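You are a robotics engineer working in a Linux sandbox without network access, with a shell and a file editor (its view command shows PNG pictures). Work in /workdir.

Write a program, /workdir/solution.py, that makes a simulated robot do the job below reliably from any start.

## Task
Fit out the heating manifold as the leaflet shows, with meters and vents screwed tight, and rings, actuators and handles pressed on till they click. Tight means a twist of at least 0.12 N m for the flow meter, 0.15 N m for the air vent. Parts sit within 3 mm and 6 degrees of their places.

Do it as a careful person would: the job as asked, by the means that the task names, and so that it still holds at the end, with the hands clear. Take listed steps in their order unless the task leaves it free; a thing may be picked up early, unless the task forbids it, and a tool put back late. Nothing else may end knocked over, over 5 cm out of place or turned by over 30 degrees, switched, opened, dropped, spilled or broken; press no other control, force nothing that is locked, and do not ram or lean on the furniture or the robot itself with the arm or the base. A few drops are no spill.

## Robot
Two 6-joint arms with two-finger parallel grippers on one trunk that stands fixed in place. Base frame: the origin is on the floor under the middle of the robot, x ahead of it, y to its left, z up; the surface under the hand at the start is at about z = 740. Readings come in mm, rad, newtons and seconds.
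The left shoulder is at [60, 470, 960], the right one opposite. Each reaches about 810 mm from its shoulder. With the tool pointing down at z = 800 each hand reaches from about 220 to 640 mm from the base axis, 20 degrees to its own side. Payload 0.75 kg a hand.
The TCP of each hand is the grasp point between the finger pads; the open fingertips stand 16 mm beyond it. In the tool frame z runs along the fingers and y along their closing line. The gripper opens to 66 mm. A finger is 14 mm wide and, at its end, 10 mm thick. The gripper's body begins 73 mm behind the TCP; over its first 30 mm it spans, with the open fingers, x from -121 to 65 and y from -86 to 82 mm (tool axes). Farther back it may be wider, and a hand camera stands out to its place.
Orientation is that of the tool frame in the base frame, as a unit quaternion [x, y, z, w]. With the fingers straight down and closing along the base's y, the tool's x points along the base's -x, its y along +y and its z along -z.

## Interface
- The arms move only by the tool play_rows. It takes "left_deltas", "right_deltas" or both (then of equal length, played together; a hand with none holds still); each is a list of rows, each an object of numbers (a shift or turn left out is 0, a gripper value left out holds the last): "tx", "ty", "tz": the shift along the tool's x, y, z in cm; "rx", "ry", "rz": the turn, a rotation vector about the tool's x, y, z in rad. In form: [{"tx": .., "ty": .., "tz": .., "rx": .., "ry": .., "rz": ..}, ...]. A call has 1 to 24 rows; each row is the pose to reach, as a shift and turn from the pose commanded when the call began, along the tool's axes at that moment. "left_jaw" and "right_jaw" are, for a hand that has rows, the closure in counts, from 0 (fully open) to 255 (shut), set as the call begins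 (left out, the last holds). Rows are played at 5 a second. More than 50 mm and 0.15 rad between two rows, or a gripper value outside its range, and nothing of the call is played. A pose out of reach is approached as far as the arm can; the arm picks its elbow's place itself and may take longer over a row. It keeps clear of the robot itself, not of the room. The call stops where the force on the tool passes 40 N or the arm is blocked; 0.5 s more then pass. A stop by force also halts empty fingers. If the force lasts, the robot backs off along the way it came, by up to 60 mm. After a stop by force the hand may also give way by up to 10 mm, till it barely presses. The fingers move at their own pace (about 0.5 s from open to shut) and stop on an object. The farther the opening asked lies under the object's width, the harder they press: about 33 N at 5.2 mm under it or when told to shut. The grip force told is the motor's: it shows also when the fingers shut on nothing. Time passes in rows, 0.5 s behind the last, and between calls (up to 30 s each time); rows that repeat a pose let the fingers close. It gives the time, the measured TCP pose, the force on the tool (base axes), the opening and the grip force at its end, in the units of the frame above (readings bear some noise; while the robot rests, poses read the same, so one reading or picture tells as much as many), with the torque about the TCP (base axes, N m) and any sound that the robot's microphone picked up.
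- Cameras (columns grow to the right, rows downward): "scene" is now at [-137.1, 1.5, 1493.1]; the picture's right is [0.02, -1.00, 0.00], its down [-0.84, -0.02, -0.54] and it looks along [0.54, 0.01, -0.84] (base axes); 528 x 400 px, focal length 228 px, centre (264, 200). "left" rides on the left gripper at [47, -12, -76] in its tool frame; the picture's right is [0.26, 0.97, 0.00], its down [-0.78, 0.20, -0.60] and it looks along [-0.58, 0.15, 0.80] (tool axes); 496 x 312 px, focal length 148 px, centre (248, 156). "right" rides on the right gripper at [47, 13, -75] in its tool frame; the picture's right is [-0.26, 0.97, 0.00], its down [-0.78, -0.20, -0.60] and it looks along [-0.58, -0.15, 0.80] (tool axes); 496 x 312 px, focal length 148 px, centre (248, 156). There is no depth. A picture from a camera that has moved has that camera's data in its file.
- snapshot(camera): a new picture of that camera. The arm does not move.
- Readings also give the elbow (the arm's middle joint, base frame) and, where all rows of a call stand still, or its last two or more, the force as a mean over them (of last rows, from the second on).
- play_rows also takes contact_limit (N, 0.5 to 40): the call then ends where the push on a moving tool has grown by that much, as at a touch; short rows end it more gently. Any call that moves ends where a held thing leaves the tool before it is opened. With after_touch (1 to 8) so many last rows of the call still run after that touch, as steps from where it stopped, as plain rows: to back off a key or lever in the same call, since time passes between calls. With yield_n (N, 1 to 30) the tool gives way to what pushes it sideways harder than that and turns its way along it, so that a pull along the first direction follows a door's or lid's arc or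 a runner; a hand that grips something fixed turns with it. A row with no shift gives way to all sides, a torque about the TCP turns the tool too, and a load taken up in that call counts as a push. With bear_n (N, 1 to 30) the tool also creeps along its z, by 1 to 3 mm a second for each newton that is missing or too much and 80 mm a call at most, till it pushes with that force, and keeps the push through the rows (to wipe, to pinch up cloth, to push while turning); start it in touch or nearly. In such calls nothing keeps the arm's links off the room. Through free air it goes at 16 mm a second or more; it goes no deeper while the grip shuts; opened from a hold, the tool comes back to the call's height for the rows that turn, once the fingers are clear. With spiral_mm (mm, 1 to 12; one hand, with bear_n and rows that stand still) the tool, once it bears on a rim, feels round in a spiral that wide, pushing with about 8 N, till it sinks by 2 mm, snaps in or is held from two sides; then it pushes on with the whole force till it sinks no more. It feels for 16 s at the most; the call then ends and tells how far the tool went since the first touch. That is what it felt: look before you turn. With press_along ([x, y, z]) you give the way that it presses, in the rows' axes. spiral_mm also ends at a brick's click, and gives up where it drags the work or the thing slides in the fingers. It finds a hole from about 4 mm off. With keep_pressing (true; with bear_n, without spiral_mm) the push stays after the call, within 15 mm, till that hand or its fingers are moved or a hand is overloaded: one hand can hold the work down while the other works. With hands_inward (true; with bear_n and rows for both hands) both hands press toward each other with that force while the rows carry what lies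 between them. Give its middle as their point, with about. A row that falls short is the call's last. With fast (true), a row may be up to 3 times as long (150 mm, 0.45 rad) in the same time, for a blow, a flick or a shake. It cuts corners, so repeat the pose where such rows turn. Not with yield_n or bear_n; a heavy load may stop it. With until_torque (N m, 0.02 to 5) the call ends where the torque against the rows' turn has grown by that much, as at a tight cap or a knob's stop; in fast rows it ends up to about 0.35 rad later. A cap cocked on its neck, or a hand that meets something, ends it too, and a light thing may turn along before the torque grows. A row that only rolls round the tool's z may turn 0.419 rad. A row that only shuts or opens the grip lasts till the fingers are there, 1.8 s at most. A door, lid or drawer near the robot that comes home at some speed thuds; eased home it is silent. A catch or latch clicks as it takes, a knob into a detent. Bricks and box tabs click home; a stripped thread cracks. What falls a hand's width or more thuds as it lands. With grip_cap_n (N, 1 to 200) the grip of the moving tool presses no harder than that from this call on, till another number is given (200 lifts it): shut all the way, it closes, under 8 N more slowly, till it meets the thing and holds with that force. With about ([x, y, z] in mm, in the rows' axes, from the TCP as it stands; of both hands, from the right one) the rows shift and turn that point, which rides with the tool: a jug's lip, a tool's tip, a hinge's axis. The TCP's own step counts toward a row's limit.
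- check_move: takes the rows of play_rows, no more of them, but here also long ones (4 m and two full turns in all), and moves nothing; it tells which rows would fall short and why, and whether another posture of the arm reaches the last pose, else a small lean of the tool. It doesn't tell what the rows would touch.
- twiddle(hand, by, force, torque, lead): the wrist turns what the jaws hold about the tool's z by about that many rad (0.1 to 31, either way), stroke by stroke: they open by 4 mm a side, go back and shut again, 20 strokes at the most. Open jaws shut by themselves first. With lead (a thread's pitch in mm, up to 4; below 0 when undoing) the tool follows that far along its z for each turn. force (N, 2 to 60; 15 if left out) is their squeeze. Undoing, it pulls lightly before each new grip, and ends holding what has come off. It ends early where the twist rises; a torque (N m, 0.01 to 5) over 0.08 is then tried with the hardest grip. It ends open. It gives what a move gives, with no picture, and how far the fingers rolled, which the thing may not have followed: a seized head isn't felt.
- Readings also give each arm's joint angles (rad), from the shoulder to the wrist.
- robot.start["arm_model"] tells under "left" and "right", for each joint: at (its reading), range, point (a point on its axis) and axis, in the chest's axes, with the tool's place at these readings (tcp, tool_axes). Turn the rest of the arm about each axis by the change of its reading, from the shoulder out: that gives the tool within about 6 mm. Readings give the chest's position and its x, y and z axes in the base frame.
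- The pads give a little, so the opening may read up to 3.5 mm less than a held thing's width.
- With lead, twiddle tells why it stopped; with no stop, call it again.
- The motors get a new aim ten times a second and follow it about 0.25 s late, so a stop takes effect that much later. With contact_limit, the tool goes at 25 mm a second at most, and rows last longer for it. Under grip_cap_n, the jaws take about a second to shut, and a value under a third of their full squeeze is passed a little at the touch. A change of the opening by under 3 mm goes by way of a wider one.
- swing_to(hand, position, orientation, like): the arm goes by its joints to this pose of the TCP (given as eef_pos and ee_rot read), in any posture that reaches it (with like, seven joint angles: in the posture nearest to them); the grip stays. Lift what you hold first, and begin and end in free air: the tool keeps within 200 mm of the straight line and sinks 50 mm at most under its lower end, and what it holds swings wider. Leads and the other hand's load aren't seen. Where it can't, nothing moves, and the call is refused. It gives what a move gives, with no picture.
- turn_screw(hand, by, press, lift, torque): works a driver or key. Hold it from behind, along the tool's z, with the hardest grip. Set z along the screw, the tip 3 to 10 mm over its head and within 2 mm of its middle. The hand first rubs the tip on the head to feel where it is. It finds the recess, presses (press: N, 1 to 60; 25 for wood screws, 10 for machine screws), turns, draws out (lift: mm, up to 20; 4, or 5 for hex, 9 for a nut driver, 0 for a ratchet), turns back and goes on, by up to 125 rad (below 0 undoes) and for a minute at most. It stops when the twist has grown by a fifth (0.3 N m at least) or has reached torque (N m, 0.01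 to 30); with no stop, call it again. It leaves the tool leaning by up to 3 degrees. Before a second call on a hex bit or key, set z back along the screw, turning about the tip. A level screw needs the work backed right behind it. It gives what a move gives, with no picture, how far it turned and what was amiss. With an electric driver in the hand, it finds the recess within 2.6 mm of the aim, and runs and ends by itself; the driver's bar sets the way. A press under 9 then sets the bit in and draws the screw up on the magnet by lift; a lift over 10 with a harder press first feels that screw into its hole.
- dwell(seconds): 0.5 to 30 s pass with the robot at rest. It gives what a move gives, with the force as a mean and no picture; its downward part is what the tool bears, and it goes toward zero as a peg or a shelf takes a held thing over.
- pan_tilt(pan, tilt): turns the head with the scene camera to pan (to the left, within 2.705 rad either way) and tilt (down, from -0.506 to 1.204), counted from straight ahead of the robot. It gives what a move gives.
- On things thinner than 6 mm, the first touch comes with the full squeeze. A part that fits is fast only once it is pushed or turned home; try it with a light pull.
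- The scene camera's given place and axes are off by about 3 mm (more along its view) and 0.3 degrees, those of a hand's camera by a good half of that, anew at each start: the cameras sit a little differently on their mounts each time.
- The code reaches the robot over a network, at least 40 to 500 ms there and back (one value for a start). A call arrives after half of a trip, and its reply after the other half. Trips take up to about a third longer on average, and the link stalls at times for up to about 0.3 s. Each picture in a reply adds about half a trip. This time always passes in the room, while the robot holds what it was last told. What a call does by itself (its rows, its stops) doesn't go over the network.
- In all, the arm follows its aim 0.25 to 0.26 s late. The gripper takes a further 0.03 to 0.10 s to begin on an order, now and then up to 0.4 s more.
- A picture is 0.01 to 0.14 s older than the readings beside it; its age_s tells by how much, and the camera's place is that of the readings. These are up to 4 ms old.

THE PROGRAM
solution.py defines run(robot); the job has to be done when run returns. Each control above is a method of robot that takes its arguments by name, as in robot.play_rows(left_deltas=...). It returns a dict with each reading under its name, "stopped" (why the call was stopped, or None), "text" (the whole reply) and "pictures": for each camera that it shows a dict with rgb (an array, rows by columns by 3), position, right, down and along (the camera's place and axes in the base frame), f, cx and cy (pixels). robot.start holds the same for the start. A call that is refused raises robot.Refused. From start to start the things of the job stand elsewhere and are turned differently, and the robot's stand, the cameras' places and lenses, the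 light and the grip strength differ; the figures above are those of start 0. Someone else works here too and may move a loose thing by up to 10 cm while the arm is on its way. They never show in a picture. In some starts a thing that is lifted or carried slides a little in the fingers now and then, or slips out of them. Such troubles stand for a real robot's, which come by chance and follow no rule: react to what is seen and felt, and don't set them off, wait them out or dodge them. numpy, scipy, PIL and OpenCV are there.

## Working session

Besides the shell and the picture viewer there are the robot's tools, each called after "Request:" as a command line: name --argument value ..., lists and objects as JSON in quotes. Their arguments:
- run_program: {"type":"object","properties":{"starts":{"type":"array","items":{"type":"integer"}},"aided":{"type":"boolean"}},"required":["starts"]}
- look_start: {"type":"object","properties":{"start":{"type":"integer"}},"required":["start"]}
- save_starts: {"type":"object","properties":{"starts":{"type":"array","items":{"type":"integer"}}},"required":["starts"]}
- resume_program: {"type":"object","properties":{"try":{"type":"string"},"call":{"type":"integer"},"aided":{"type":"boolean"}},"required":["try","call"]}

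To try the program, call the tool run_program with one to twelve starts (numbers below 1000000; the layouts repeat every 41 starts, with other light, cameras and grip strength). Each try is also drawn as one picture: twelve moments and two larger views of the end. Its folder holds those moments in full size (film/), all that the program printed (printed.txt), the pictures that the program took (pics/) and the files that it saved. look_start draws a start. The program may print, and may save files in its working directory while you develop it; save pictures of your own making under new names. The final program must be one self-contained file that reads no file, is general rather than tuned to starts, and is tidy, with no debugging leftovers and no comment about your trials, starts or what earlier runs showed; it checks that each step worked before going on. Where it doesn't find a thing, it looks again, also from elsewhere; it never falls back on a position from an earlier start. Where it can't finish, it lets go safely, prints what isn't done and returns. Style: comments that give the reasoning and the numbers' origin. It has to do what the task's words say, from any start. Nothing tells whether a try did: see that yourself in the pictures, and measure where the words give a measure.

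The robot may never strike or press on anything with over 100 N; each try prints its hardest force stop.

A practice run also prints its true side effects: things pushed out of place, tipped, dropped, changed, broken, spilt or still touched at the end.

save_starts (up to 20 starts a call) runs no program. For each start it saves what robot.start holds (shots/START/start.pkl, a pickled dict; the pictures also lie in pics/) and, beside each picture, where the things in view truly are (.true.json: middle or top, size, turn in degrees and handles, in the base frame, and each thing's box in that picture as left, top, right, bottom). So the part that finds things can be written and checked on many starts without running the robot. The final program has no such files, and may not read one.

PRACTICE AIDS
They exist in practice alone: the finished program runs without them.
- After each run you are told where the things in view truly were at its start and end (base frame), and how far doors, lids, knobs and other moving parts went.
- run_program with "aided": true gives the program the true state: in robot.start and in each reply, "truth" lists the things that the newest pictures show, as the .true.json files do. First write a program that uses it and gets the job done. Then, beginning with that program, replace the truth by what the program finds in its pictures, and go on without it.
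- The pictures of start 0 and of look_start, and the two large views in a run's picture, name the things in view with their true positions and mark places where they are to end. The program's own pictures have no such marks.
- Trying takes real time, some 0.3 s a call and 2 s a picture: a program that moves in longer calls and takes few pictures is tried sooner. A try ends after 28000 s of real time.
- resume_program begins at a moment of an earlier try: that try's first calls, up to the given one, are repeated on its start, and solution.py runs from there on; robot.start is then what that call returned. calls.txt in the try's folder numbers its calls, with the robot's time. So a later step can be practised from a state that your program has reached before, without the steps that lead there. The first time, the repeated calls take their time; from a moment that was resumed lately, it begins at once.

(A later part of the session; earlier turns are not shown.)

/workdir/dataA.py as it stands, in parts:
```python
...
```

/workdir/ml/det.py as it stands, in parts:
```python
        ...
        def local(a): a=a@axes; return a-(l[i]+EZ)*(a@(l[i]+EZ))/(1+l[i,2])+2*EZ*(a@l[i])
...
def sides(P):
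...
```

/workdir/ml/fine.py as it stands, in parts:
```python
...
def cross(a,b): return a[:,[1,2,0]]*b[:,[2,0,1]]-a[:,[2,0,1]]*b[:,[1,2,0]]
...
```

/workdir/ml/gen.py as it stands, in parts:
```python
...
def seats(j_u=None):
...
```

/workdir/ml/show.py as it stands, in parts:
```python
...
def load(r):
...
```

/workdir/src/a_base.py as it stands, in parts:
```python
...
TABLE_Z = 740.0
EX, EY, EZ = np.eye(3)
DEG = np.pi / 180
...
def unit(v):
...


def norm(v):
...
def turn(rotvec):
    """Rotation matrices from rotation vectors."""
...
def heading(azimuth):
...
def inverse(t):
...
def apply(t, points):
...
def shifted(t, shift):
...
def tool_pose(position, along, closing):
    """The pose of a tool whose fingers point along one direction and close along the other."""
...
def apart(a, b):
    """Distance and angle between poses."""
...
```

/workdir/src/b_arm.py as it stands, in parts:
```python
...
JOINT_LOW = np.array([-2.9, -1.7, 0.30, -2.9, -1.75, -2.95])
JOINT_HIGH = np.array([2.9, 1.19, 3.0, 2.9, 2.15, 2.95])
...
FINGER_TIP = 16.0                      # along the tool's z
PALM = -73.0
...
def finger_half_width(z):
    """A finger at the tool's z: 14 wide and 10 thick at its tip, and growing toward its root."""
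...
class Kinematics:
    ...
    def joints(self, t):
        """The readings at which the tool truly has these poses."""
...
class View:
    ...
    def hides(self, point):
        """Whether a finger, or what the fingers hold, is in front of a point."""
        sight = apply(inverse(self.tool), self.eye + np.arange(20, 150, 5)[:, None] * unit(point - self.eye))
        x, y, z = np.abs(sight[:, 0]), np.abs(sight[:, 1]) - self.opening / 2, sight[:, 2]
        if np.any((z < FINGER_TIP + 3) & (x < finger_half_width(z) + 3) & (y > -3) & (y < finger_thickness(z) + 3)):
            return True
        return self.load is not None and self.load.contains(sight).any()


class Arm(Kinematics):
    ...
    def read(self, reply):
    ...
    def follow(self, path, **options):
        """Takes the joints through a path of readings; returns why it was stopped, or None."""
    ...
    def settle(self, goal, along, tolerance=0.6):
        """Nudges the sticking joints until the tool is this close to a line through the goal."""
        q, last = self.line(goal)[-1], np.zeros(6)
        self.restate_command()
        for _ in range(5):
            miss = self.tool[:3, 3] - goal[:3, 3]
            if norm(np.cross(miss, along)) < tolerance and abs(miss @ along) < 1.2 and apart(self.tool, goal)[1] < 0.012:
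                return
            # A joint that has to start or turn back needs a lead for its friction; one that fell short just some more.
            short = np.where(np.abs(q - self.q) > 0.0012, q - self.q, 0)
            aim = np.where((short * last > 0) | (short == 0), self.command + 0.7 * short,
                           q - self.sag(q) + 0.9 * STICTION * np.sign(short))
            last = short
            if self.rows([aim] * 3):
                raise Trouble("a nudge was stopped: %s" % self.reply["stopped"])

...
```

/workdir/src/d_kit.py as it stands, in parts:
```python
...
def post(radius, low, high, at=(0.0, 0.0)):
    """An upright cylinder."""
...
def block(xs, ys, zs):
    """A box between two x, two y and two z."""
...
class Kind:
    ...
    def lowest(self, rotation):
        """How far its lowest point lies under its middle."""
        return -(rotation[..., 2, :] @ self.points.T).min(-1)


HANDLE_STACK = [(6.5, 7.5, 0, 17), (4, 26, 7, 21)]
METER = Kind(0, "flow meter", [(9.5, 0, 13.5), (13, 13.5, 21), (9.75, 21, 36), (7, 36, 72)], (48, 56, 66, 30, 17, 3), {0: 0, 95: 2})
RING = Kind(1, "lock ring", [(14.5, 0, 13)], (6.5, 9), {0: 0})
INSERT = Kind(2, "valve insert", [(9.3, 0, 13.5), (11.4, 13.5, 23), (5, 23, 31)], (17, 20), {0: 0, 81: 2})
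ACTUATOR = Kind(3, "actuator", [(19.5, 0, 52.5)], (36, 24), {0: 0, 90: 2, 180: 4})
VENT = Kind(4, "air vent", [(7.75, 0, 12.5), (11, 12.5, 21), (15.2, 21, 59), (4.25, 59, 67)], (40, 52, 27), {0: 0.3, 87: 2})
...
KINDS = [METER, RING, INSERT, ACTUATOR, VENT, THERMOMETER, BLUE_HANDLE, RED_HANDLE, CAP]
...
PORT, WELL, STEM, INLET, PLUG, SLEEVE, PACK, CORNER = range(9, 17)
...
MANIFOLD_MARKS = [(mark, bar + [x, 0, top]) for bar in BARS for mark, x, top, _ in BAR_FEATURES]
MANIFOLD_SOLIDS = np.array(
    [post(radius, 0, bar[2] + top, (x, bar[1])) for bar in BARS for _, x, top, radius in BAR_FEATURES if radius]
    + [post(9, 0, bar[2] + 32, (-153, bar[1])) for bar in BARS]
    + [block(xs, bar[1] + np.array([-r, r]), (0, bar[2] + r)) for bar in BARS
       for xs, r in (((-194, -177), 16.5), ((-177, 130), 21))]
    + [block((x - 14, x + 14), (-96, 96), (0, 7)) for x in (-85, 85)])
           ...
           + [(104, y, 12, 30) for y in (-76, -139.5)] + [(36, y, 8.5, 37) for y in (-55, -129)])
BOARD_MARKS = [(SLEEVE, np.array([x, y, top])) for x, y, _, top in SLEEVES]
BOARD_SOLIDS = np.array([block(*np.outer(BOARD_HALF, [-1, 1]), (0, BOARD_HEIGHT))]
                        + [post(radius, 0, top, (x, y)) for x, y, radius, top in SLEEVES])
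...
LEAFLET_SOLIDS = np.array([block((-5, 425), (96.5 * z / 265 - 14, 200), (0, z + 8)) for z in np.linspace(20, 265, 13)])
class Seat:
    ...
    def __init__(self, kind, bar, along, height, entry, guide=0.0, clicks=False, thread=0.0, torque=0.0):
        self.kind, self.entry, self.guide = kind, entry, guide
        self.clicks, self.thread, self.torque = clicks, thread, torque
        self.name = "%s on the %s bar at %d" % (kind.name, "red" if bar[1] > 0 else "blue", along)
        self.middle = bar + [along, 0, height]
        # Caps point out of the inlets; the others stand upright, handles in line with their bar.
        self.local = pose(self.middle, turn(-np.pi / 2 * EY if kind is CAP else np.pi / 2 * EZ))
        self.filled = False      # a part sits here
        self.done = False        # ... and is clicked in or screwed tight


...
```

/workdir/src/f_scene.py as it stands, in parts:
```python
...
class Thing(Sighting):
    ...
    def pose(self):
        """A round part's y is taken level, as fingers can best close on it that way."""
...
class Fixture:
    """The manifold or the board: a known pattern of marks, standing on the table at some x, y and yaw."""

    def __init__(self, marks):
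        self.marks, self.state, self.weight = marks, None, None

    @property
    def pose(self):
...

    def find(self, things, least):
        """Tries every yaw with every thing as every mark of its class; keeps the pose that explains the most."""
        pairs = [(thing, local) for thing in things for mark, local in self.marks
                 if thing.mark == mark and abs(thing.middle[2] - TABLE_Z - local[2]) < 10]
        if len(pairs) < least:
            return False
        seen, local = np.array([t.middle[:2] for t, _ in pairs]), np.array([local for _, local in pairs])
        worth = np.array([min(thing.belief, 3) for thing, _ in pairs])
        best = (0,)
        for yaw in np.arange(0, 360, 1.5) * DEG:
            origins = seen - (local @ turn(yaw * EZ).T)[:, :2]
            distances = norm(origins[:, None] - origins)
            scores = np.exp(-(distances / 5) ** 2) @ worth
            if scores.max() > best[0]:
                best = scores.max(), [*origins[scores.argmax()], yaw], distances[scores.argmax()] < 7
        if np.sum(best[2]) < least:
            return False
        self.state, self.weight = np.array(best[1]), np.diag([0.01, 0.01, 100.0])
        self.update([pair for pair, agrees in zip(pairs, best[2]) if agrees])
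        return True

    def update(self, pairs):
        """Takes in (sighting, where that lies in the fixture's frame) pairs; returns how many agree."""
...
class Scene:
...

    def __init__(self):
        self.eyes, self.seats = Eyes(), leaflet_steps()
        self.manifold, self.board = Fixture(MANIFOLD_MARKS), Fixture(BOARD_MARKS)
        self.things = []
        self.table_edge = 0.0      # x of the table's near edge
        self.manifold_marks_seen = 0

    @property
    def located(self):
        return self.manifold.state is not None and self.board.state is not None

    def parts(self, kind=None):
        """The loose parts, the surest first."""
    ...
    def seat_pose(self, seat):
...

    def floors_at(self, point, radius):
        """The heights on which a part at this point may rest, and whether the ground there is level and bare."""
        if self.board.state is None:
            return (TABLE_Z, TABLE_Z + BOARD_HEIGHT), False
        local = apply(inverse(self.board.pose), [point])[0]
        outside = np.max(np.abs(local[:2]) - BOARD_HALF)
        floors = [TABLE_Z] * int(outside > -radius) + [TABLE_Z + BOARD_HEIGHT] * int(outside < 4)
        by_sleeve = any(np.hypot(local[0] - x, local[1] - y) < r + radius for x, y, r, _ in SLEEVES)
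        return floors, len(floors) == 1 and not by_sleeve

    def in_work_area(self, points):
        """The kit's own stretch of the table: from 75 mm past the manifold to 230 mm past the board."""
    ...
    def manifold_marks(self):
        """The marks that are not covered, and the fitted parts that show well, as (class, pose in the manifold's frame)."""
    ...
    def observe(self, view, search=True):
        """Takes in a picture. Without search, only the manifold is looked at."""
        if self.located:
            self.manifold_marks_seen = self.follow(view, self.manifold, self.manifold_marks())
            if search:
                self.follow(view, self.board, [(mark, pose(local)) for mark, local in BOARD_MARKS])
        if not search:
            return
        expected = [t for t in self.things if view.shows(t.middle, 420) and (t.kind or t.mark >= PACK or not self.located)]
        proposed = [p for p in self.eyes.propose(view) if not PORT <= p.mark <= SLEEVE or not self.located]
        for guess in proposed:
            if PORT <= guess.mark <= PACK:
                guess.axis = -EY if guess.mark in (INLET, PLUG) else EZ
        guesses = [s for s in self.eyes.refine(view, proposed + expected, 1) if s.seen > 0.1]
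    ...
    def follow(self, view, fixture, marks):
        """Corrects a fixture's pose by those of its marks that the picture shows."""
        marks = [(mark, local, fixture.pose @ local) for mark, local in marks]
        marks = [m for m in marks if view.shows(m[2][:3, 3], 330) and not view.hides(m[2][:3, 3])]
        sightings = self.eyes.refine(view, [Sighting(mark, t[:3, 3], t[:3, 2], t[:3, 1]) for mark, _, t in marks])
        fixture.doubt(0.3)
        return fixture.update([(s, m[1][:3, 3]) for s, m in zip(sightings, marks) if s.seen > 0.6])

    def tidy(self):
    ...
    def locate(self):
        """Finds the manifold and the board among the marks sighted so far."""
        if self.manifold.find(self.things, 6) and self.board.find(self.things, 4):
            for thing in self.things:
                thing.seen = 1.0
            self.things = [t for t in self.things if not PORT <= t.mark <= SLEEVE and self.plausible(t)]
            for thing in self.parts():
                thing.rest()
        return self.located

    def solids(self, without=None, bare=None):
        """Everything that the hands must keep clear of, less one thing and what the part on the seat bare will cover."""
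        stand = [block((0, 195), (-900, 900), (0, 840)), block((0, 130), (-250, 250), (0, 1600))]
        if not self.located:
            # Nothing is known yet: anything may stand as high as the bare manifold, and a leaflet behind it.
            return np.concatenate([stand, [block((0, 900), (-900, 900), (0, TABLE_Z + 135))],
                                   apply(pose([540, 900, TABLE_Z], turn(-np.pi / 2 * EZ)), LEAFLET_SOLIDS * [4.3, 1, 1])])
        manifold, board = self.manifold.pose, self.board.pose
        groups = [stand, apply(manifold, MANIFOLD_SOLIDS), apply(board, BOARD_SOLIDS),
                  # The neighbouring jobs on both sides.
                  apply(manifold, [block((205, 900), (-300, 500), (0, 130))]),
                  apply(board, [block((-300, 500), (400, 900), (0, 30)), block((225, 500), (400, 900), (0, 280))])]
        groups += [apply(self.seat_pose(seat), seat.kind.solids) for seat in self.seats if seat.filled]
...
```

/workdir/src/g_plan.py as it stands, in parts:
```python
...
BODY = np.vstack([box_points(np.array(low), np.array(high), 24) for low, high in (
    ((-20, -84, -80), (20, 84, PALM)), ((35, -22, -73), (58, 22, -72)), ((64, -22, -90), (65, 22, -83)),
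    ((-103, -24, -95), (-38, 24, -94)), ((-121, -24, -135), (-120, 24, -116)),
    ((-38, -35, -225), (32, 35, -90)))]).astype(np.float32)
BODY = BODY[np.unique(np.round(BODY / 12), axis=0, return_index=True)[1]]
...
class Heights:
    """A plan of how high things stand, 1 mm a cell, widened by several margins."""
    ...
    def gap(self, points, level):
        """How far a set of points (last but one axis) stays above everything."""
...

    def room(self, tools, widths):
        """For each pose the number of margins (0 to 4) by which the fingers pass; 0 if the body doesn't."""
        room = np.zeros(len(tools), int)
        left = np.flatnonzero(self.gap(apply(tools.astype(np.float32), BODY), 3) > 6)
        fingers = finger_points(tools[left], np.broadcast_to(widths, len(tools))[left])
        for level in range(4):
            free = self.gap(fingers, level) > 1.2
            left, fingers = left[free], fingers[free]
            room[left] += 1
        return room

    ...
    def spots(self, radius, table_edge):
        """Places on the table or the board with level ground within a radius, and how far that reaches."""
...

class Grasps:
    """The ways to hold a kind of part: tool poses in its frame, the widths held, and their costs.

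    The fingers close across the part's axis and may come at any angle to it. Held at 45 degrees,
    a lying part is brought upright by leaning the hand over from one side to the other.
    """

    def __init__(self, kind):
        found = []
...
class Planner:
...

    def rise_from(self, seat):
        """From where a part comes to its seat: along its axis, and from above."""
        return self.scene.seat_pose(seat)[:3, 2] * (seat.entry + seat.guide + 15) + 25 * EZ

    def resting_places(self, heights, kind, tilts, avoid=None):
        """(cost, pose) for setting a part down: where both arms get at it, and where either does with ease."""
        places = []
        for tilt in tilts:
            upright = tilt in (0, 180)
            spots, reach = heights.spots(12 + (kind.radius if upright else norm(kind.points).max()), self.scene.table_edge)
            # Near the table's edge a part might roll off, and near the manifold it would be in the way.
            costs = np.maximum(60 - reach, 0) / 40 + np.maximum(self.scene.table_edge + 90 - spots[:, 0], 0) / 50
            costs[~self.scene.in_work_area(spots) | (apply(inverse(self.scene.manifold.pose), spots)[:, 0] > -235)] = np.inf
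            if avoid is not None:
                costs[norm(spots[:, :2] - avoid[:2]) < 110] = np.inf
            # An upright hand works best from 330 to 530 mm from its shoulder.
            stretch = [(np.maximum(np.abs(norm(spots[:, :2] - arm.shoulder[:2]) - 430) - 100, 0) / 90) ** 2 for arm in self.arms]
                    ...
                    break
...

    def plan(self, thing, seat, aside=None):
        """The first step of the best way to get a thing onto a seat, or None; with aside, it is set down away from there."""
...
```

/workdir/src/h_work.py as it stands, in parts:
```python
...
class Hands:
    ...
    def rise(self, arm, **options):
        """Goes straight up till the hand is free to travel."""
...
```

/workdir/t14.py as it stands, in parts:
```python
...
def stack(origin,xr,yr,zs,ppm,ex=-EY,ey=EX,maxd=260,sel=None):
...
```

```bash
cd /workdir; time python fixes.py | grep -E "meter|vent|handle" | grep -v thermo | cut -c1-150
```

```text
100 flow meter 95 got 85 errs [ 7.  7. 14. 15. 13. 13. 25.] off [0.5 0.1 2.3 1.1 0.7 0.2 0.6]
101 air vent 85 got 81 errs [ 6. 10.  1. 20.  9.  6.] off [3.  5.6 3.7 8.5 3.9 5.1]
102 red wing handle 90 got 93 errs [ 76.   4.   5.   7. 105.   8.  72.] off [0.2 0.7 1.8 0.7 1.5 1.  0.8]
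103 air vent 89 got 87 errs [14.  8.  7. 20.  5.  1. 21.] off [1.7 2.2 1.4 1.  3.2 2.2 1.3]
106 flow meter 95 got 91 errs [ 7.  7.  4.  3.  5. 20.] off [ 0.4  0.9  2.5  0.5  9.9 16.2]
109 blue wing handle 90 got 91 errs [46. 13.  6.  7. 35.  2. 58.] off [1.4 0.6 0.8 1.3 2.9 1.3 1.2]
111 red wing handle 20 got 20 errs [11.  3.  6.  3.  2.  2. 48.] off [1.2 0.6 0.7 0.7 0.6 0.7 4.3]
112 red wing handle 90 got 94 errs [11.  3.  2.  9.  5.  8. 43.] off [1.1 0.8 0.8 0.7 0.9 2.2 2.9]
113 flow meter 95 got 89 errs [ 8. 14.  0. 10.  4. 23.  7.] off [0.3 0.9 0.6 1.3 0.5 1.9 0.9]
114 blue wing handle 90 got 88 errs [  3.  39.   6.  63.   5.   7. 108.] off [3.9 1.3 0.6 1.6 2.3 1.9 4.5]
116 flow meter 95 got 94 errs [3. 5. 3. 4. 8. 2. 1.] off [0.6 0.8 0.9 1.5 1.2 0.3 3.4]
116 flow meter 95 got 97 errs [ 5.  1.  2. 10. 12.  4.  9.] off [2.8 2.3 1.7 3.1 2.1 0.7 1.8]
117 blue wing handle 90 got 84 errs [55.  6.  4. 34. 43.  5. 58.] off [0.8 0.7 1.1 0.9 0.7 1.3 1.3]
118 red wing handle 17 got 17 errs [4. 4. 2. 3. 1. 6. 1.] off [1.6 1.2 0.9 1.3 1.4 1.5 0.6]
119 flow meter 95 got 95 errs [10. 11.  6.  2. 13. 16.  1.] off [2.2 1.5 1.4 1.5 1.5 4.2 1. ]
119 air vent 89 got 91 errs [ 1. 11.  5.  2. 13.  8.  3.] off [1.2 1.7 1.6 1.7 1.5 2.3 2. ]
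119 blue wing handle 90 got 89 errs [ 0.  3. 86.  1.  2. 66. 44.] off [2.1 1.9 1.9 1.8 1.3 0.4 1.7]
121 flow meter 100 got 94 errs [12.  6.  7.  5.  6.  9.  7.] off [4.1 1.3 0.9 0.8 1.  0.6 0.8]
121 blue wing handle 90 got 88 errs [ 0.  5.  3.  2.  2.  3. 15.] off [1.3 0.9 1.  1.5 3.1 1.4 0.6]
122 red wing handle 90 got 88 errs [ 3. 35.  5.  4.  3.  2.  2.] off [1.7 0.5 2.  1.1 0.8 0.9 1.1]
125 blue wing handle 21 got 22 errs [3. 4. 1. 0. 0. 1. 1.] off [1.5 1.9 1.8 2.1 1.  1.8 1.4]
real	0m38.494s
user	0m30.417s
sys	0m0.427s
```

View /workdir/v/odd.png

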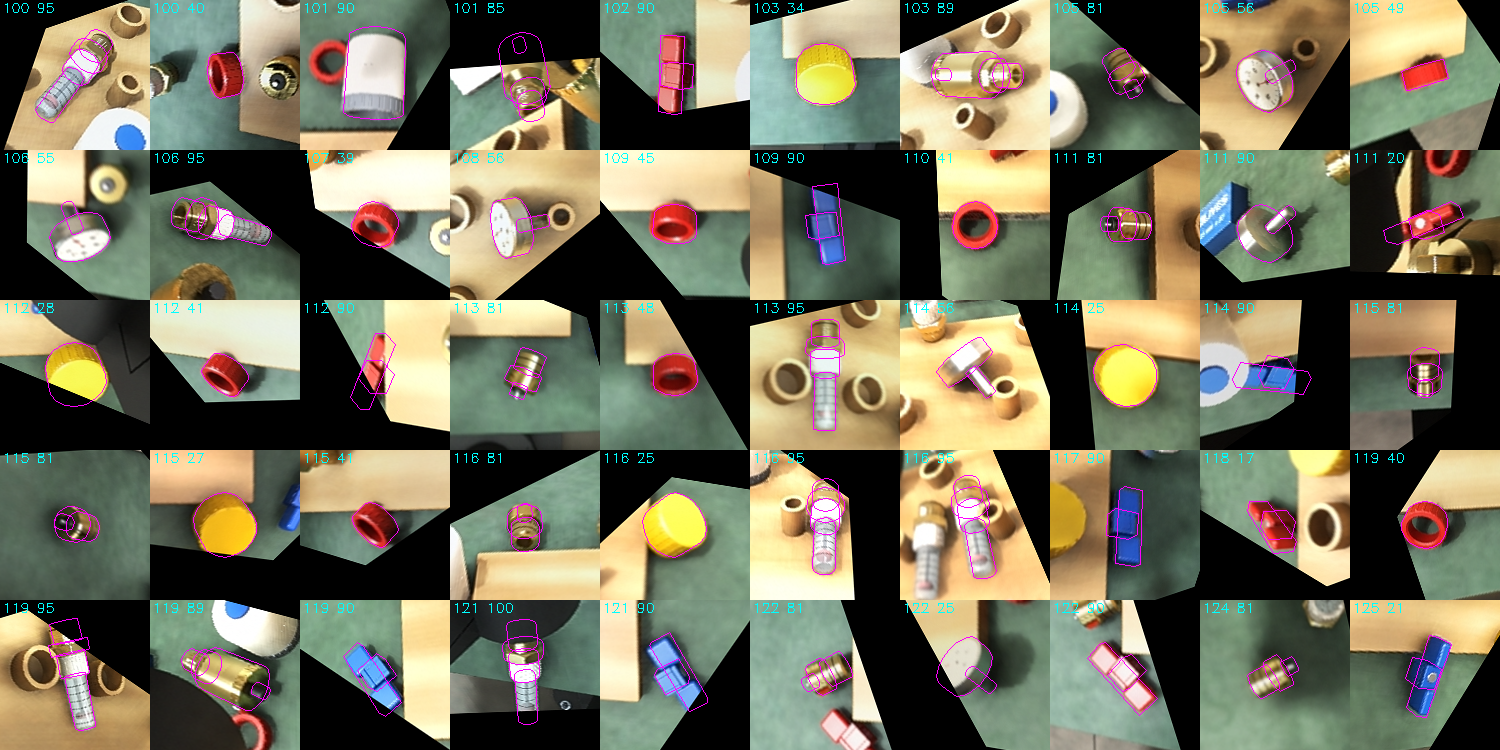

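```bash
cd /workdir; for s in 104 107 108 110 118 120 124 125; do echo -n "$s: "; grep twist runs/025_start$s/log.txt | grep None | awk '{print $9}' | sort -n | awk '{a[NR]=$1} END{printf "%s   ", a[int(NR/2)]}'; done; echo; ls ml/set/*.pkl | xargs -n1 basename | tr '\n' ' '; du -sh ml/set runs; df -h /workdir | tail -1; cat src/c_calib.py | grep -n "def \|^class"; cp -r src src_v1
```

```text
104: 33.0   107: 31.9   108: 33.1   110: 33.1   118: 22.9   120: 33.0   124: 24.0   125: 32.0   
S100.pkl S101.pkl S102.pkl S103.pkl S104.pkl S105.pkl S106.pkl S107.pkl S108.pkl S109.pkl S110.pkl S111.pkl S112.pkl S113.pkl S114.pkl S115.pkl S116.pkl S117.pkl S118.pkl S119.pkl S120.pkl S121.pkl S122.pkl S123.pkl S124.pkl S125.pkl 1.3G	ml/set
2.2G	runs
/dev/vda        252G  5.6G   76G   7% /
15:def cloth_mask(rgb):
22:def plan_points(cells):
28:def cloth_plan(view):
41:def cloth_matches(views, search):
61:def peak_offset(three):
66:def calibrate(arms, views):
81:        def misses(x):
101:def cloth_edge(views):
```

```bash
cd /workdir; tail -2 ml/d1.log | cut -c1-200; ls src_v1 >/dev/null && python - <<'EOF'
import re
p='src/g_plan.py'; s=open(p).read()
s=s.replace("((-103, -24, -95), (-38, 24, -94))","((-121, -24, -97), (-38, 24, -96))")
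s=s.replace('''    def room(self, tools, widths):
        """For each pose the number of margins (0 to 4) by which the fingers pass; 0 if the body doesn't."""
        room = np.zeros(len(tools), int)
        left = np.flatnonzero(self.gap(apply(tools.astype(np.float32), BODY), 3) > 6)
''','''    def room(self, tools, widths, sink=0.0):
        """For each pose the number of margins (0 to 4) by which the fingers pass; 0 if the body doesn't.

        sink is how much lower than usual the hand may come.
        """
        room = np.zeros(len(tools), int)
        left = np.flatnonzero(self.gap(apply(tools.astype(np.float32), BODY), 3) > 6 - sink)
''').replace("free = self.gap(fingers, level) > 1.2\n","free = self.gap(fingers, level) > 1.2 - sink\n")
head=s[:s.index("class Grasps:")]
places=s[s.index("    def rise_from("):s.index("    def plan(self")]
places=places.replace('''                costs[norm(spots[:, :2] - avoid[:2]) < 110] = np.inf
''','''                costs += np.maximum(230 - norm(spots[:, :2] - avoid[:2]), 0) / 15
''')
body='''# tool: the tool's pose in the part's frame as the fingers come; held: the same once they have shut.
# width: what they shut to; span: what they have to clear when open.
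GRASP = np.dtype([("tool", float, (4, 4)), ("held", float, (4, 4)), ("width", float), ("span", float), ("cost", float)])


def square_grasps(kind):
    """The grasps that close squarely across a part's axis; the fingers may come at any angle to it.

    Held at 45 degrees, a lying part is brought upright by leaning the hand over from one side to the other.
    """
    found = []
    x, z = np.meshgrid(np.arange(-27, 27.1), np.arange(0.25, kind.length, 0.5) - kind.length / 2)
    # A handle may be held across its thickness, at the hub or on a wing, or by the wings' ends.
    for across, aside in ((0, 0), (0, -21), (0, 21), (1, 0)) if kind.winged else ((1, 0),):
        # How far the part stands out toward a finger, over the plane in which the finger lies.
        relief = np.zeros_like(x)
        for s in kind.stack:
            half = s[across] * (np.abs(x) < s[1 - across]) if kind.winged else np.sqrt(np.maximum(s[0] ** 2 - x ** 2, 0))
            relief = np.maximum(relief, half * (z > s[-2]) * (z < s[-1]))
        points, relief = np.column_stack([x[relief > 0], 0 * x[relief > 0], z[relief > 0]]), relief[relief > 0]
        side = pose(np.zeros(3), turn((1 - across) * np.pi / 2 * EZ))
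        for slant, hold, depth in itertools.product(range(-144, 145, 8), kind.holds, (0, 4, 8, 11, 14.5)):
            along = turn(slant * DEG * EY) @ -EZ
            tool = tool_pose(aside * EX + (hold - kind.length / 2) * EZ - depth * along, along, EY)
            u, _, w = apply(inverse(tool), points).T
            inside = np.minimum(FINGER_TIP - w, finger_half_width(w) - np.abs(u))
            half = relief[inside > -1.5].max()
            touched = (inside > 0.5) & (w > -10) & (relief > half - 0.15)
            if not touched.any() or w.min() < PALM + 14:
                continue
            # A short line of contact lets the part swivel, and one near the pad's rim may be missed.
            line, margin = np.ptp(points[touched, 2]), inside[touched].max()
            if line >= 5 and margin >= 2.4:
                # Thin stems and wings, a handle's span and a hexagon's corners are poor holds.
                poor = half > 25 or half < 5 or (kind is METER and half > 12)
                found.append((side @ tool, side @ tool, 2 * half, 2 * half,
                              0.25 * max(0, 6 - margin) + 0.15 * max(0, 9 - line)
                              + 0.01 * abs(hold - kind.holds[0]) + 0.8 * poor + 0.05 * abs(aside)))
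    return np.array(found, GRASP)


def awkward_grasps(kind, square):
    """Grasps that only serve to get a hemmed-in part into the open."""
    # With half the usual play, and 17 degrees askew, so that closing swings a slim part into line.
    found = [(tool, held, width, span - 3.5, cost + 1.5) for tool, held, width, span, cost in square]
    for axis, sign in itertools.product(np.eye(3) if kind.winged else [EX], (-1, 1)):
        twist = pose(np.zeros(3), turn(sign * 17 * DEG * axis))
        for tool, held, width, span, cost in square[(square["width"] < 24) & (np.abs(square["tool"][:, :3, 1] @ axis) < 0.5)]:
            pads = (tool @ [0, 0, 8, 1])[:3]
            found.append((pose(pads) @ twist @ pose(-pads) @ tool, held, width, span + 6, cost + 2))
    # End to end along the part's axis; a handle by the height of one wing.
    ends = [([0, y, 3.5], 14) for y in (-17, 17)] if kind.winged else [([0, 0, 0], kind.length)] * (kind.length < 55)
    for (middle, width), azimuth, depth in itertools.product(ends, range(0, 360, 15) if kind.winged else [0], (6, 10, 13.5)):
        along = heading(azimuth * DEG)
        tool = tool_pose(middle - depth * along, along, EZ)
        found.append((tool, tool, width, width, 1.5 + 0.05 * depth))
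    return np.array(found, GRASP)


def frames_of(kind, placed):
    """All the poses in which a part would look as it does at this one."""
    frames = placed @ kind.symmetries
    return np.concatenate([frames, frames @ pose(np.zeros(3), turn(np.pi * EY))]) if kind is RING else frames


class Plan:
    """To take a thing, seen as lying in a frame, with an arm by a grasp; cost counts all that follows, too."""

    def __init__(self, cost, thing, arm, grasp, frame):
        self.cost, self.thing, self.arm, self.grasp, self.frame = cost, thing, arm, grasp, frame
        self.seat = None      # where to fit it, or else ...
        self.rest = None      # ... the pose at which to set it down, or else ...
        self.avoid = None     # ... it goes anywhere in the open, away from this point


class Planner:
    DETOUR = 2.5         # setting a part down and taking it up again
    EASY = 3.2           # up to this, a part is taken as it lies

    def __init__(self, scene, arms):
        self.scene, self.arms = scene, arms
        self.square = {kind: square_grasps(kind) for kind in KINDS}
        self.any_grasp = {kind: np.concatenate([square, awkward_grasps(kind, square)]) for kind, square in self.square.items()}
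        self.setbacks = []      # tool poses at which something went wrong

    def rate(self, arms, heights, tools, spans, rise=60 * EZ, eased=False):
        """Each arm's cost of working at these tool poses; inf where the hand can't, or can't leave by the shift rise.

        Plans are made with stricter limits than they are carried out with (eased), as no grip comes out quite as planned.
        """
        costs = np.full((len(arms), len(tools)), np.inf)
        lean, skew = np.arccos(np.clip(-tools[:, 2, 2], -1, 1)), np.abs(tools[:, 2, 1])
        left = np.flatnonzero((lean < (58 + 7 * eased) * DEG) & (skew < 0.7 + 0.08 * eased))
        for arm, row in zip(arms, costs):
            q = np.stack([arm.joints(tools[left]), arm.joints(shifted(tools[left], rise))])
            # Leave the joints some room for corrections, more so where the elbow or the wrist is nearly straight.
            slack = np.minimum(q - JOINT_LOW, JOINT_HIGH - q).min((0, 2))
            straight = np.minimum(q[..., 2] - 0.42, q[..., 4] - 0.32).min(0)
            strain = np.maximum(0, 1 - straight / 0.42) + 0.15 * np.abs(q[0, :, 3]) + 0.04 * np.abs(q[0, :, 5])
            row[left] = np.where((slack > 0.06 - 0.04 * eased) & (straight > -0.05 * eased), strain, np.inf)
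        left = np.flatnonzero(np.isfinite(costs).any(0))
        room = heights.room(tools[left], np.broadcast_to(spans, len(tools))[left], 2.7 * eased)
        costs[:, left] += np.array([np.inf, 2.5, 1.0, 0.3, 0.0])[room] + (lean[left] / (45 * DEG)) ** 2 + 1.5 * skew[left]
        for setback in self.setbacks:
            distance, rotation = apart(tools[left], setback)
            costs[:, left] += 1.2 * np.exp(-(distance / 20) ** 2 - (rotation / 0.6) ** 2)
        return costs

    def options(self, heights, kind, placed, grasps, rise=60 * EZ):
        """For each arm and grasp, the least cost of holding a part at this pose, and the frame that gives it."""
        frames = frames_of(kind, placed)
        table = np.stack([self.rate(self.arms, heights, (batch[:, None] @ grasps["tool"]).reshape(-1, 4, 4),
                                    np.tile(grasps["span"], len(batch)), rise).reshape(len(self.arms), len(batch), -1)
                          for batch in np.split(frames, max(1, len(frames) // 12))], 1).reshape(len(self.arms), len(frames), -1)
        return table.min(1), frames[table.argmin(1)]

    def takings(self, thing, grasps, gone=()):
        """The options for taking a thing up, if some other things were gone."""
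        seat = self.scene.seat_around(thing)
        return self.options(Heights(self.scene.solids([thing, *gone], seat)), thing.kind, thing.pose, grasps,
                            self.rise_from(seat) if seat else 60 * EZ)

'''+places+'''    def fitting(self, thing, seat):
        """The first step of the best way to get a thing onto a seat, or None."""
        kind, grasps = thing.kind, self.square[thing.kind]
        taking, frames = self.takings(thing, grasps)
        if np.isinf(taking).all():
            return None
        heights, holding = Heights(self.scene.solids([thing])), grasps["cost"]
        fitting = holding + self.options(Heights(self.scene.solids([thing], seat)), kind, self.scene.seat_pose(seat),
                                         grasps, self.rise_from(seat))[0]
        total, rests = taking + fitting, np.full(taking.shape, None)
        places, tables = [], []
        # Resting places are dear to rate, so each batch is only tried if the plan is still poor.
        for batch, good in (([0], self.DETOUR), ([tilt for tilt in kind.rests if tilt], 2 * self.DETOUR + 2)):
            if total.min() < fitting.min() + good + 0.5:
                break
            more = self.resting_places(heights, kind, batch)
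            places, tables = places + more, tables + [self.options(heights, kind, rest, grasps)[0] for _, rest in more]
            if not places:
                continue
            onward, table = fitting, np.array(tables)
            for _ in range(3):      # the cost from having it in hand, with up to three more stops
                from_place = (table + onward).min((1, 2)) + [cost for cost, _ in places] + self.DETOUR
                by_place = table + holding + from_place[:, None, None]
                onward = np.minimum(fitting, by_place.min(0))
            better = taking + by_place.min(0) < total
            total, rests = np.where(better, taking + by_place.min(0), total), np.where(better, by_place.argmin(0), rests)
        best = np.unravel_index(total.argmin(), total.shape)
        if np.isinf(total[best]):
            return None
        plan = Plan(total[best], thing, self.arms[best[0]], grasps[best[1]], frames[best])
        plan.seat, plan.rest = (seat, None) if rests[best] is None else (None, places[rests[best]][1])
        return plan

    def moving(self, thing, avoid):
        """The best way to take a thing by any grasp at all and put it in the open, or None."""
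        grasps = self.any_grasp[thing.kind]
        costs, frames = self.takings(thing, grasps)
        costs = costs + grasps["cost"]
        best = np.unravel_index(costs.argmin(), costs.shape)
        if np.isinf(costs[best]):
            return None
        plan = Plan(costs[best], thing, self.arms[best[0]], grasps[best[1]], frames[best])
        plan.avoid = avoid
        return plan

    def clearing(self, thing, grasps):
        """A plan that moves another part out of the way to a thing, if that makes taking it much easier."""
        def ease(gone):
            return (self.takings(thing, grasps, gone)[0] + grasps["cost"]).min()

        # A leaning hand reaches over parts up to 230 mm away.
        gone = sorted((t for t in self.scene.parts() if t is not thing and norm(t.middle - thing.middle) < 230),
                      key=lambda t: -norm(t.middle - thing.middle))
        now, freed = ease([]), ease(gone)
        if now < self.EASY or not freed + 1.5 < now:
            return None
        for other in list(gone):
            if ease([t for t in gone if t is not other]) <= min(max(freed + 0.7, self.EASY), now - 1.5):
                gone.remove(other)
        return min(filter(None, (self.moving(other, thing.middle) for other in gone)), key=lambda plan: plan.cost, default=None)

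    def next_step(self, seat):
        """What to take up next for a seat, or None."""
        things = self.scene.parts(seat.kind)
        plans = [self.fitting(thing, seat) for thing in things]
        # Something seen only once may be a mistake.
        plan = min(filter(None, plans), key=lambda plan: plan.cost + 2 * max(0, 2 - plan.thing.belief), default=None)
        if plan:
            return self.clearing(plan.thing, self.square[seat.kind]) or plan
        for thing in things:
            plan = (self.clearing(thing, self.square[seat.kind]) or self.moving(thing, thing.middle)
                    or self.clearing(thing, self.any_grasp[seat.kind]))
            if plan:
                return plan
        return None
'''
open(p,'w').write(head+body)

p='src/d_kit.py'; s=open(p).read()
s=s.replace('''        return -(rotation[..., 2, :] @ self.points.T).min(-1)
''','''        return -(rotation[..., 2, :] @ self.points.T).min(-1)

    def contains(self, points, margin):
        """Which points, given in its frame, lie in it or within a margin of it."""
        x, y, z = np.asarray(points).T
        return np.any([(np.maximum(abs(x) - s[0], abs(y) - s[1]) if self.winged else np.hypot(x, y) - s[0]) < margin
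                       for s in self.stack] & (z > self.stack[:, -2:-1] - margin) & (z < self.stack[:, -1:] + margin), 0)
''').replace('''        self.done = False        # ... and is clicked in or screwed tight
''','''        self.done = False        # ... and is known to be home, clicked in or screwed tight
        self.turned = 0.0        # how far it has been screwed in
''')
open(p,'w').write(s)
p='src/b_arm.py'; s=open(p).read()
s=s.replace("return self.load is not None and self.load.contains(sight).any()","return self.load is not None and self.load.kind.contains(apply(inverse(self.load.pose), sight), 3).any()")
s=s.replace('''                return
            # A joint that has''','''                return
            if norm(self.force) > 17:      # more than friction explains: it bears on something
                return
            # A joint that has''')
open(p,'w').write(s)

p='src/f_scene.py'; s=open(p).read()
s=s.replace('''    def __init__(self, marks):
        self.marks, self.state, self.weight = marks, None, None
''','''    def __init__(self):
        self.state, self.weight = None, None
        self.agreeing = 0      # marks that the last picture showed in their places
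        self.missed = 0        # marks looked for in vain since it was last seen well
''').replace('''    def find(self, things, least):''','''    def find(self, things, marks, least):''').replace('''        pairs = [(thing, local) for thing in things for mark, local in self.marks
                 if thing.mark == mark and abs(thing.middle[2] - TABLE_Z - local[2]) < 10]''','''        pairs = [(thing, local[:3, 3]) for thing in things for mark, local in marks
                 if thing.mark == mark and abs(thing.middle[2] - TABLE_Z - local[2, 3]) < 10]''').replace('''        self.state, self.weight = np.array(best[1]), np.diag([0.01, 0.01, 100.0])
''','''        self.state, self.weight, self.missed = np.array(best[1]), np.diag([0.01, 0.01, 100.0]), 0
''')
s=s.replace("Fixture(MANIFOLD_MARKS), Fixture(BOARD_MARKS)","Fixture(), Fixture()").replace('''        self.manifold_marks_seen = 0

    @property
    def located(self):
        return self.manifold.state is not None and self.board.state is not None
''','''        self.located = False       # whether the manifold and the board have been found

    @property
    def lost(self):
        """Whether a few pictures in a row have failed to show the manifold or the board where it was."""
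        return max(self.manifold.missed, self.board.missed) > 24
''')
s=s.replace('''    def floors_at(self''','''    def seat_around(self, thing):
        """The open seat that a loose part has got into or onto, if any."""
        for seat in self.seats:
            x, y, out = apply(inverse(self.seat_pose(seat)), [thing.middle])[0]
            if seat.kind is thing.kind and not seat.filled and np.hypot(x, y) < 12 and -6 < out < seat.entry + seat.guide + 3:
                return seat
        return None

    def floors_at(self''').replace("if self.board.state is None:\n            return (TABLE_Z","if not self.located:\n            return (TABLE_Z")
s=s.replace('''            self.manifold_marks_seen = self.follow(view, self.manifold, self.manifold_marks())
            if search:
                self.follow(view, self.board, [(mark, pose(local)) for mark, local in BOARD_MARKS])''','''            self.follow(view, self.manifold, self.manifold_marks())
            if search:
                self.follow(view, self.board, BOARD_MARKS)''')
s=s.replace('''        return fixture.update([(s, m[1][:3, 3]) for s, m in zip(sightings, marks) if s.seen > 0.6])
''','''        fixture.agreeing = fixture.update([(s, m[1][:3, 3]) for s, m in zip(sightings, marks) if s.seen > 0.6])
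        fixture.missed = 0 if fixture.agreeing >= max(2, 0.4 * len(marks)) else fixture.missed + len(marks)
''')
s=s.replace('''        if self.manifold.find(self.things, 6) and self.board.find(self.things, 4):
''','''        self.located = self.manifold.find(self.things, self.manifold_marks(), 6) and self.board.find(self.things, BOARD_MARKS, 4)
        if self.located:
''')
a=s.index("    def solids(self")
s=s[:a]+'''    def leaflets(self):
        """The poses of the standing leaflets, each at a foot corner."""
        corners = [t for t in self.things if t.mark == CORNER and t.belief > 1.5 and abs(t.axis[1]) > 0.8]
        poses = []
        for corner in corners:
            # A corner tells the foot's direction to some degrees only; the other corner, 420 mm on, tells it well.
            feet = [t.middle - corner.middle for t in corners]
            foot = next((foot for foot in feet if abs(norm(foot) - 420) < 25 and foot @ corner.axis > 370),
                        corner.axis + np.sign(corner.axis[1]) * EY)
            along = unit(foot * [1, 1, 0])
            back = np.cross(EZ, along) * np.sign(np.cross(EZ, along)[0])
            poses.append(pose([*corner.middle[:2], TABLE_Z], np.column_stack([along, back, EZ])))
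        if not any(self.in_work_area([corner.middle])[0] for corner in corners):
            # The kit's own was not made out: take it to stand right behind the manifold and the board.
            poses += [self.manifold.pose @ pose([x, 150, 0]) for x in (-470, -180)]
        return poses

    def solids(self, without=(), bare=None):
        """Everything that the hands must keep clear of, less some things and what the part on the seat bare will cover."""
        stand = [block((0, 195), (-900, 900), (0, 840)), block((0, 130), (-250, 250), (0, 1600))]
        if not self.located:
            # Nothing is known: anything may stand as high as the manifold, bare or fitted, and a leaflet behind it.
            return np.concatenate([stand, [block((0, 900), (-900, 900), (0, TABLE_Z + 135 + 40 * self.seats[0].filled))],
                                   apply(pose([540, 900, TABLE_Z], turn(-np.pi / 2 * EZ)), LEAFLET_SOLIDS * [4.3, 1, 1])])
        manifold, board = self.manifold.pose, self.board.pose
        groups = [stand, apply(manifold, MANIFOLD_SOLIDS), apply(board, BOARD_SOLIDS),
                  # The neighbouring jobs on both sides.
                  apply(manifold, [block((205, 900), (-300, 500), (0, 130))]),
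                  apply(board, [block((-300, 500), (400, 900), (0, 30)), block((225, 500), (400, 900), (0, 280))])]
        groups += [apply(self.seat_pose(seat), seat.kind.solids) for seat in self.seats if seat.filled]
        groups += [apply(leaflet, LEAFLET_SOLIDS) for leaflet in self.leaflets()]
        for thing in self.things:
            if thing.kind and thing not in without:
                groups.append(apply(thing.pose, thing.kind.solids))
            elif thing.mark == PACK and thing.belief > 1.5:
                groups.append([post(43, 0, TABLE_Z + 20, thing.middle[:2])])
        solids = np.concatenate(groups)
        if bare is None:
            return solids
        cover = np.abs(apply(bare.local, bare.kind.points) - bare.middle).max(0)[:2] + 1
        return solids[np.any(np.abs(apply(inverse(manifold), solids) - bare.middle)[..., :2] > cover, (1, 2))]
'''
open(p,'w').write(s)
p='src/d_kit.py'; s=open(p).read()
s=s.replace("BOARD_MARKS = [(SLEEVE, np.array([x, y, top])) for","BOARD_MARKS = [(SLEEVE, pose([x, y, top])) for")
open(p,'w').write(s)
EOF
grep -n "rests" src/d_kit.py | head -3
```

```text
13000 1101 heat 1.320 fp 1.554 |R 5.2% 2.55 8.9 15.3 |S 8.1% 2.83 10.5 32.1 |M 11.8% 3.45 13.0 0.0  VAL heat 1.065 fp 1.348 |R 5.6% 2.27 8.0 12.6 |S 9.7% 2.73 9.4 34.0 |M 4.6% 3.14 12.8 0.0
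14000 1179 heat 1.293 fp 1.488 |R 5.6% 2.47 8.7 14.8 |S 8.0% 2.80 10.5 31.8 |M 11.3% 3.48 13.2 0.0  VAL heat 0.920 fp 1.026 |R 3.9% 2.22 8.2 13.4 |S 8.4% 2.65 8.9 32.9 |M 7.3% 3.08 12.9 0.0
24:    rests: tilts (degrees) at which it stays on a table, each with how little use that is for fitting it.
27:    def __init__(self, index, name, stack, holds, rests):
28:        self.index, self.name, self.holds, self.rests = index, name, holds, rests
```

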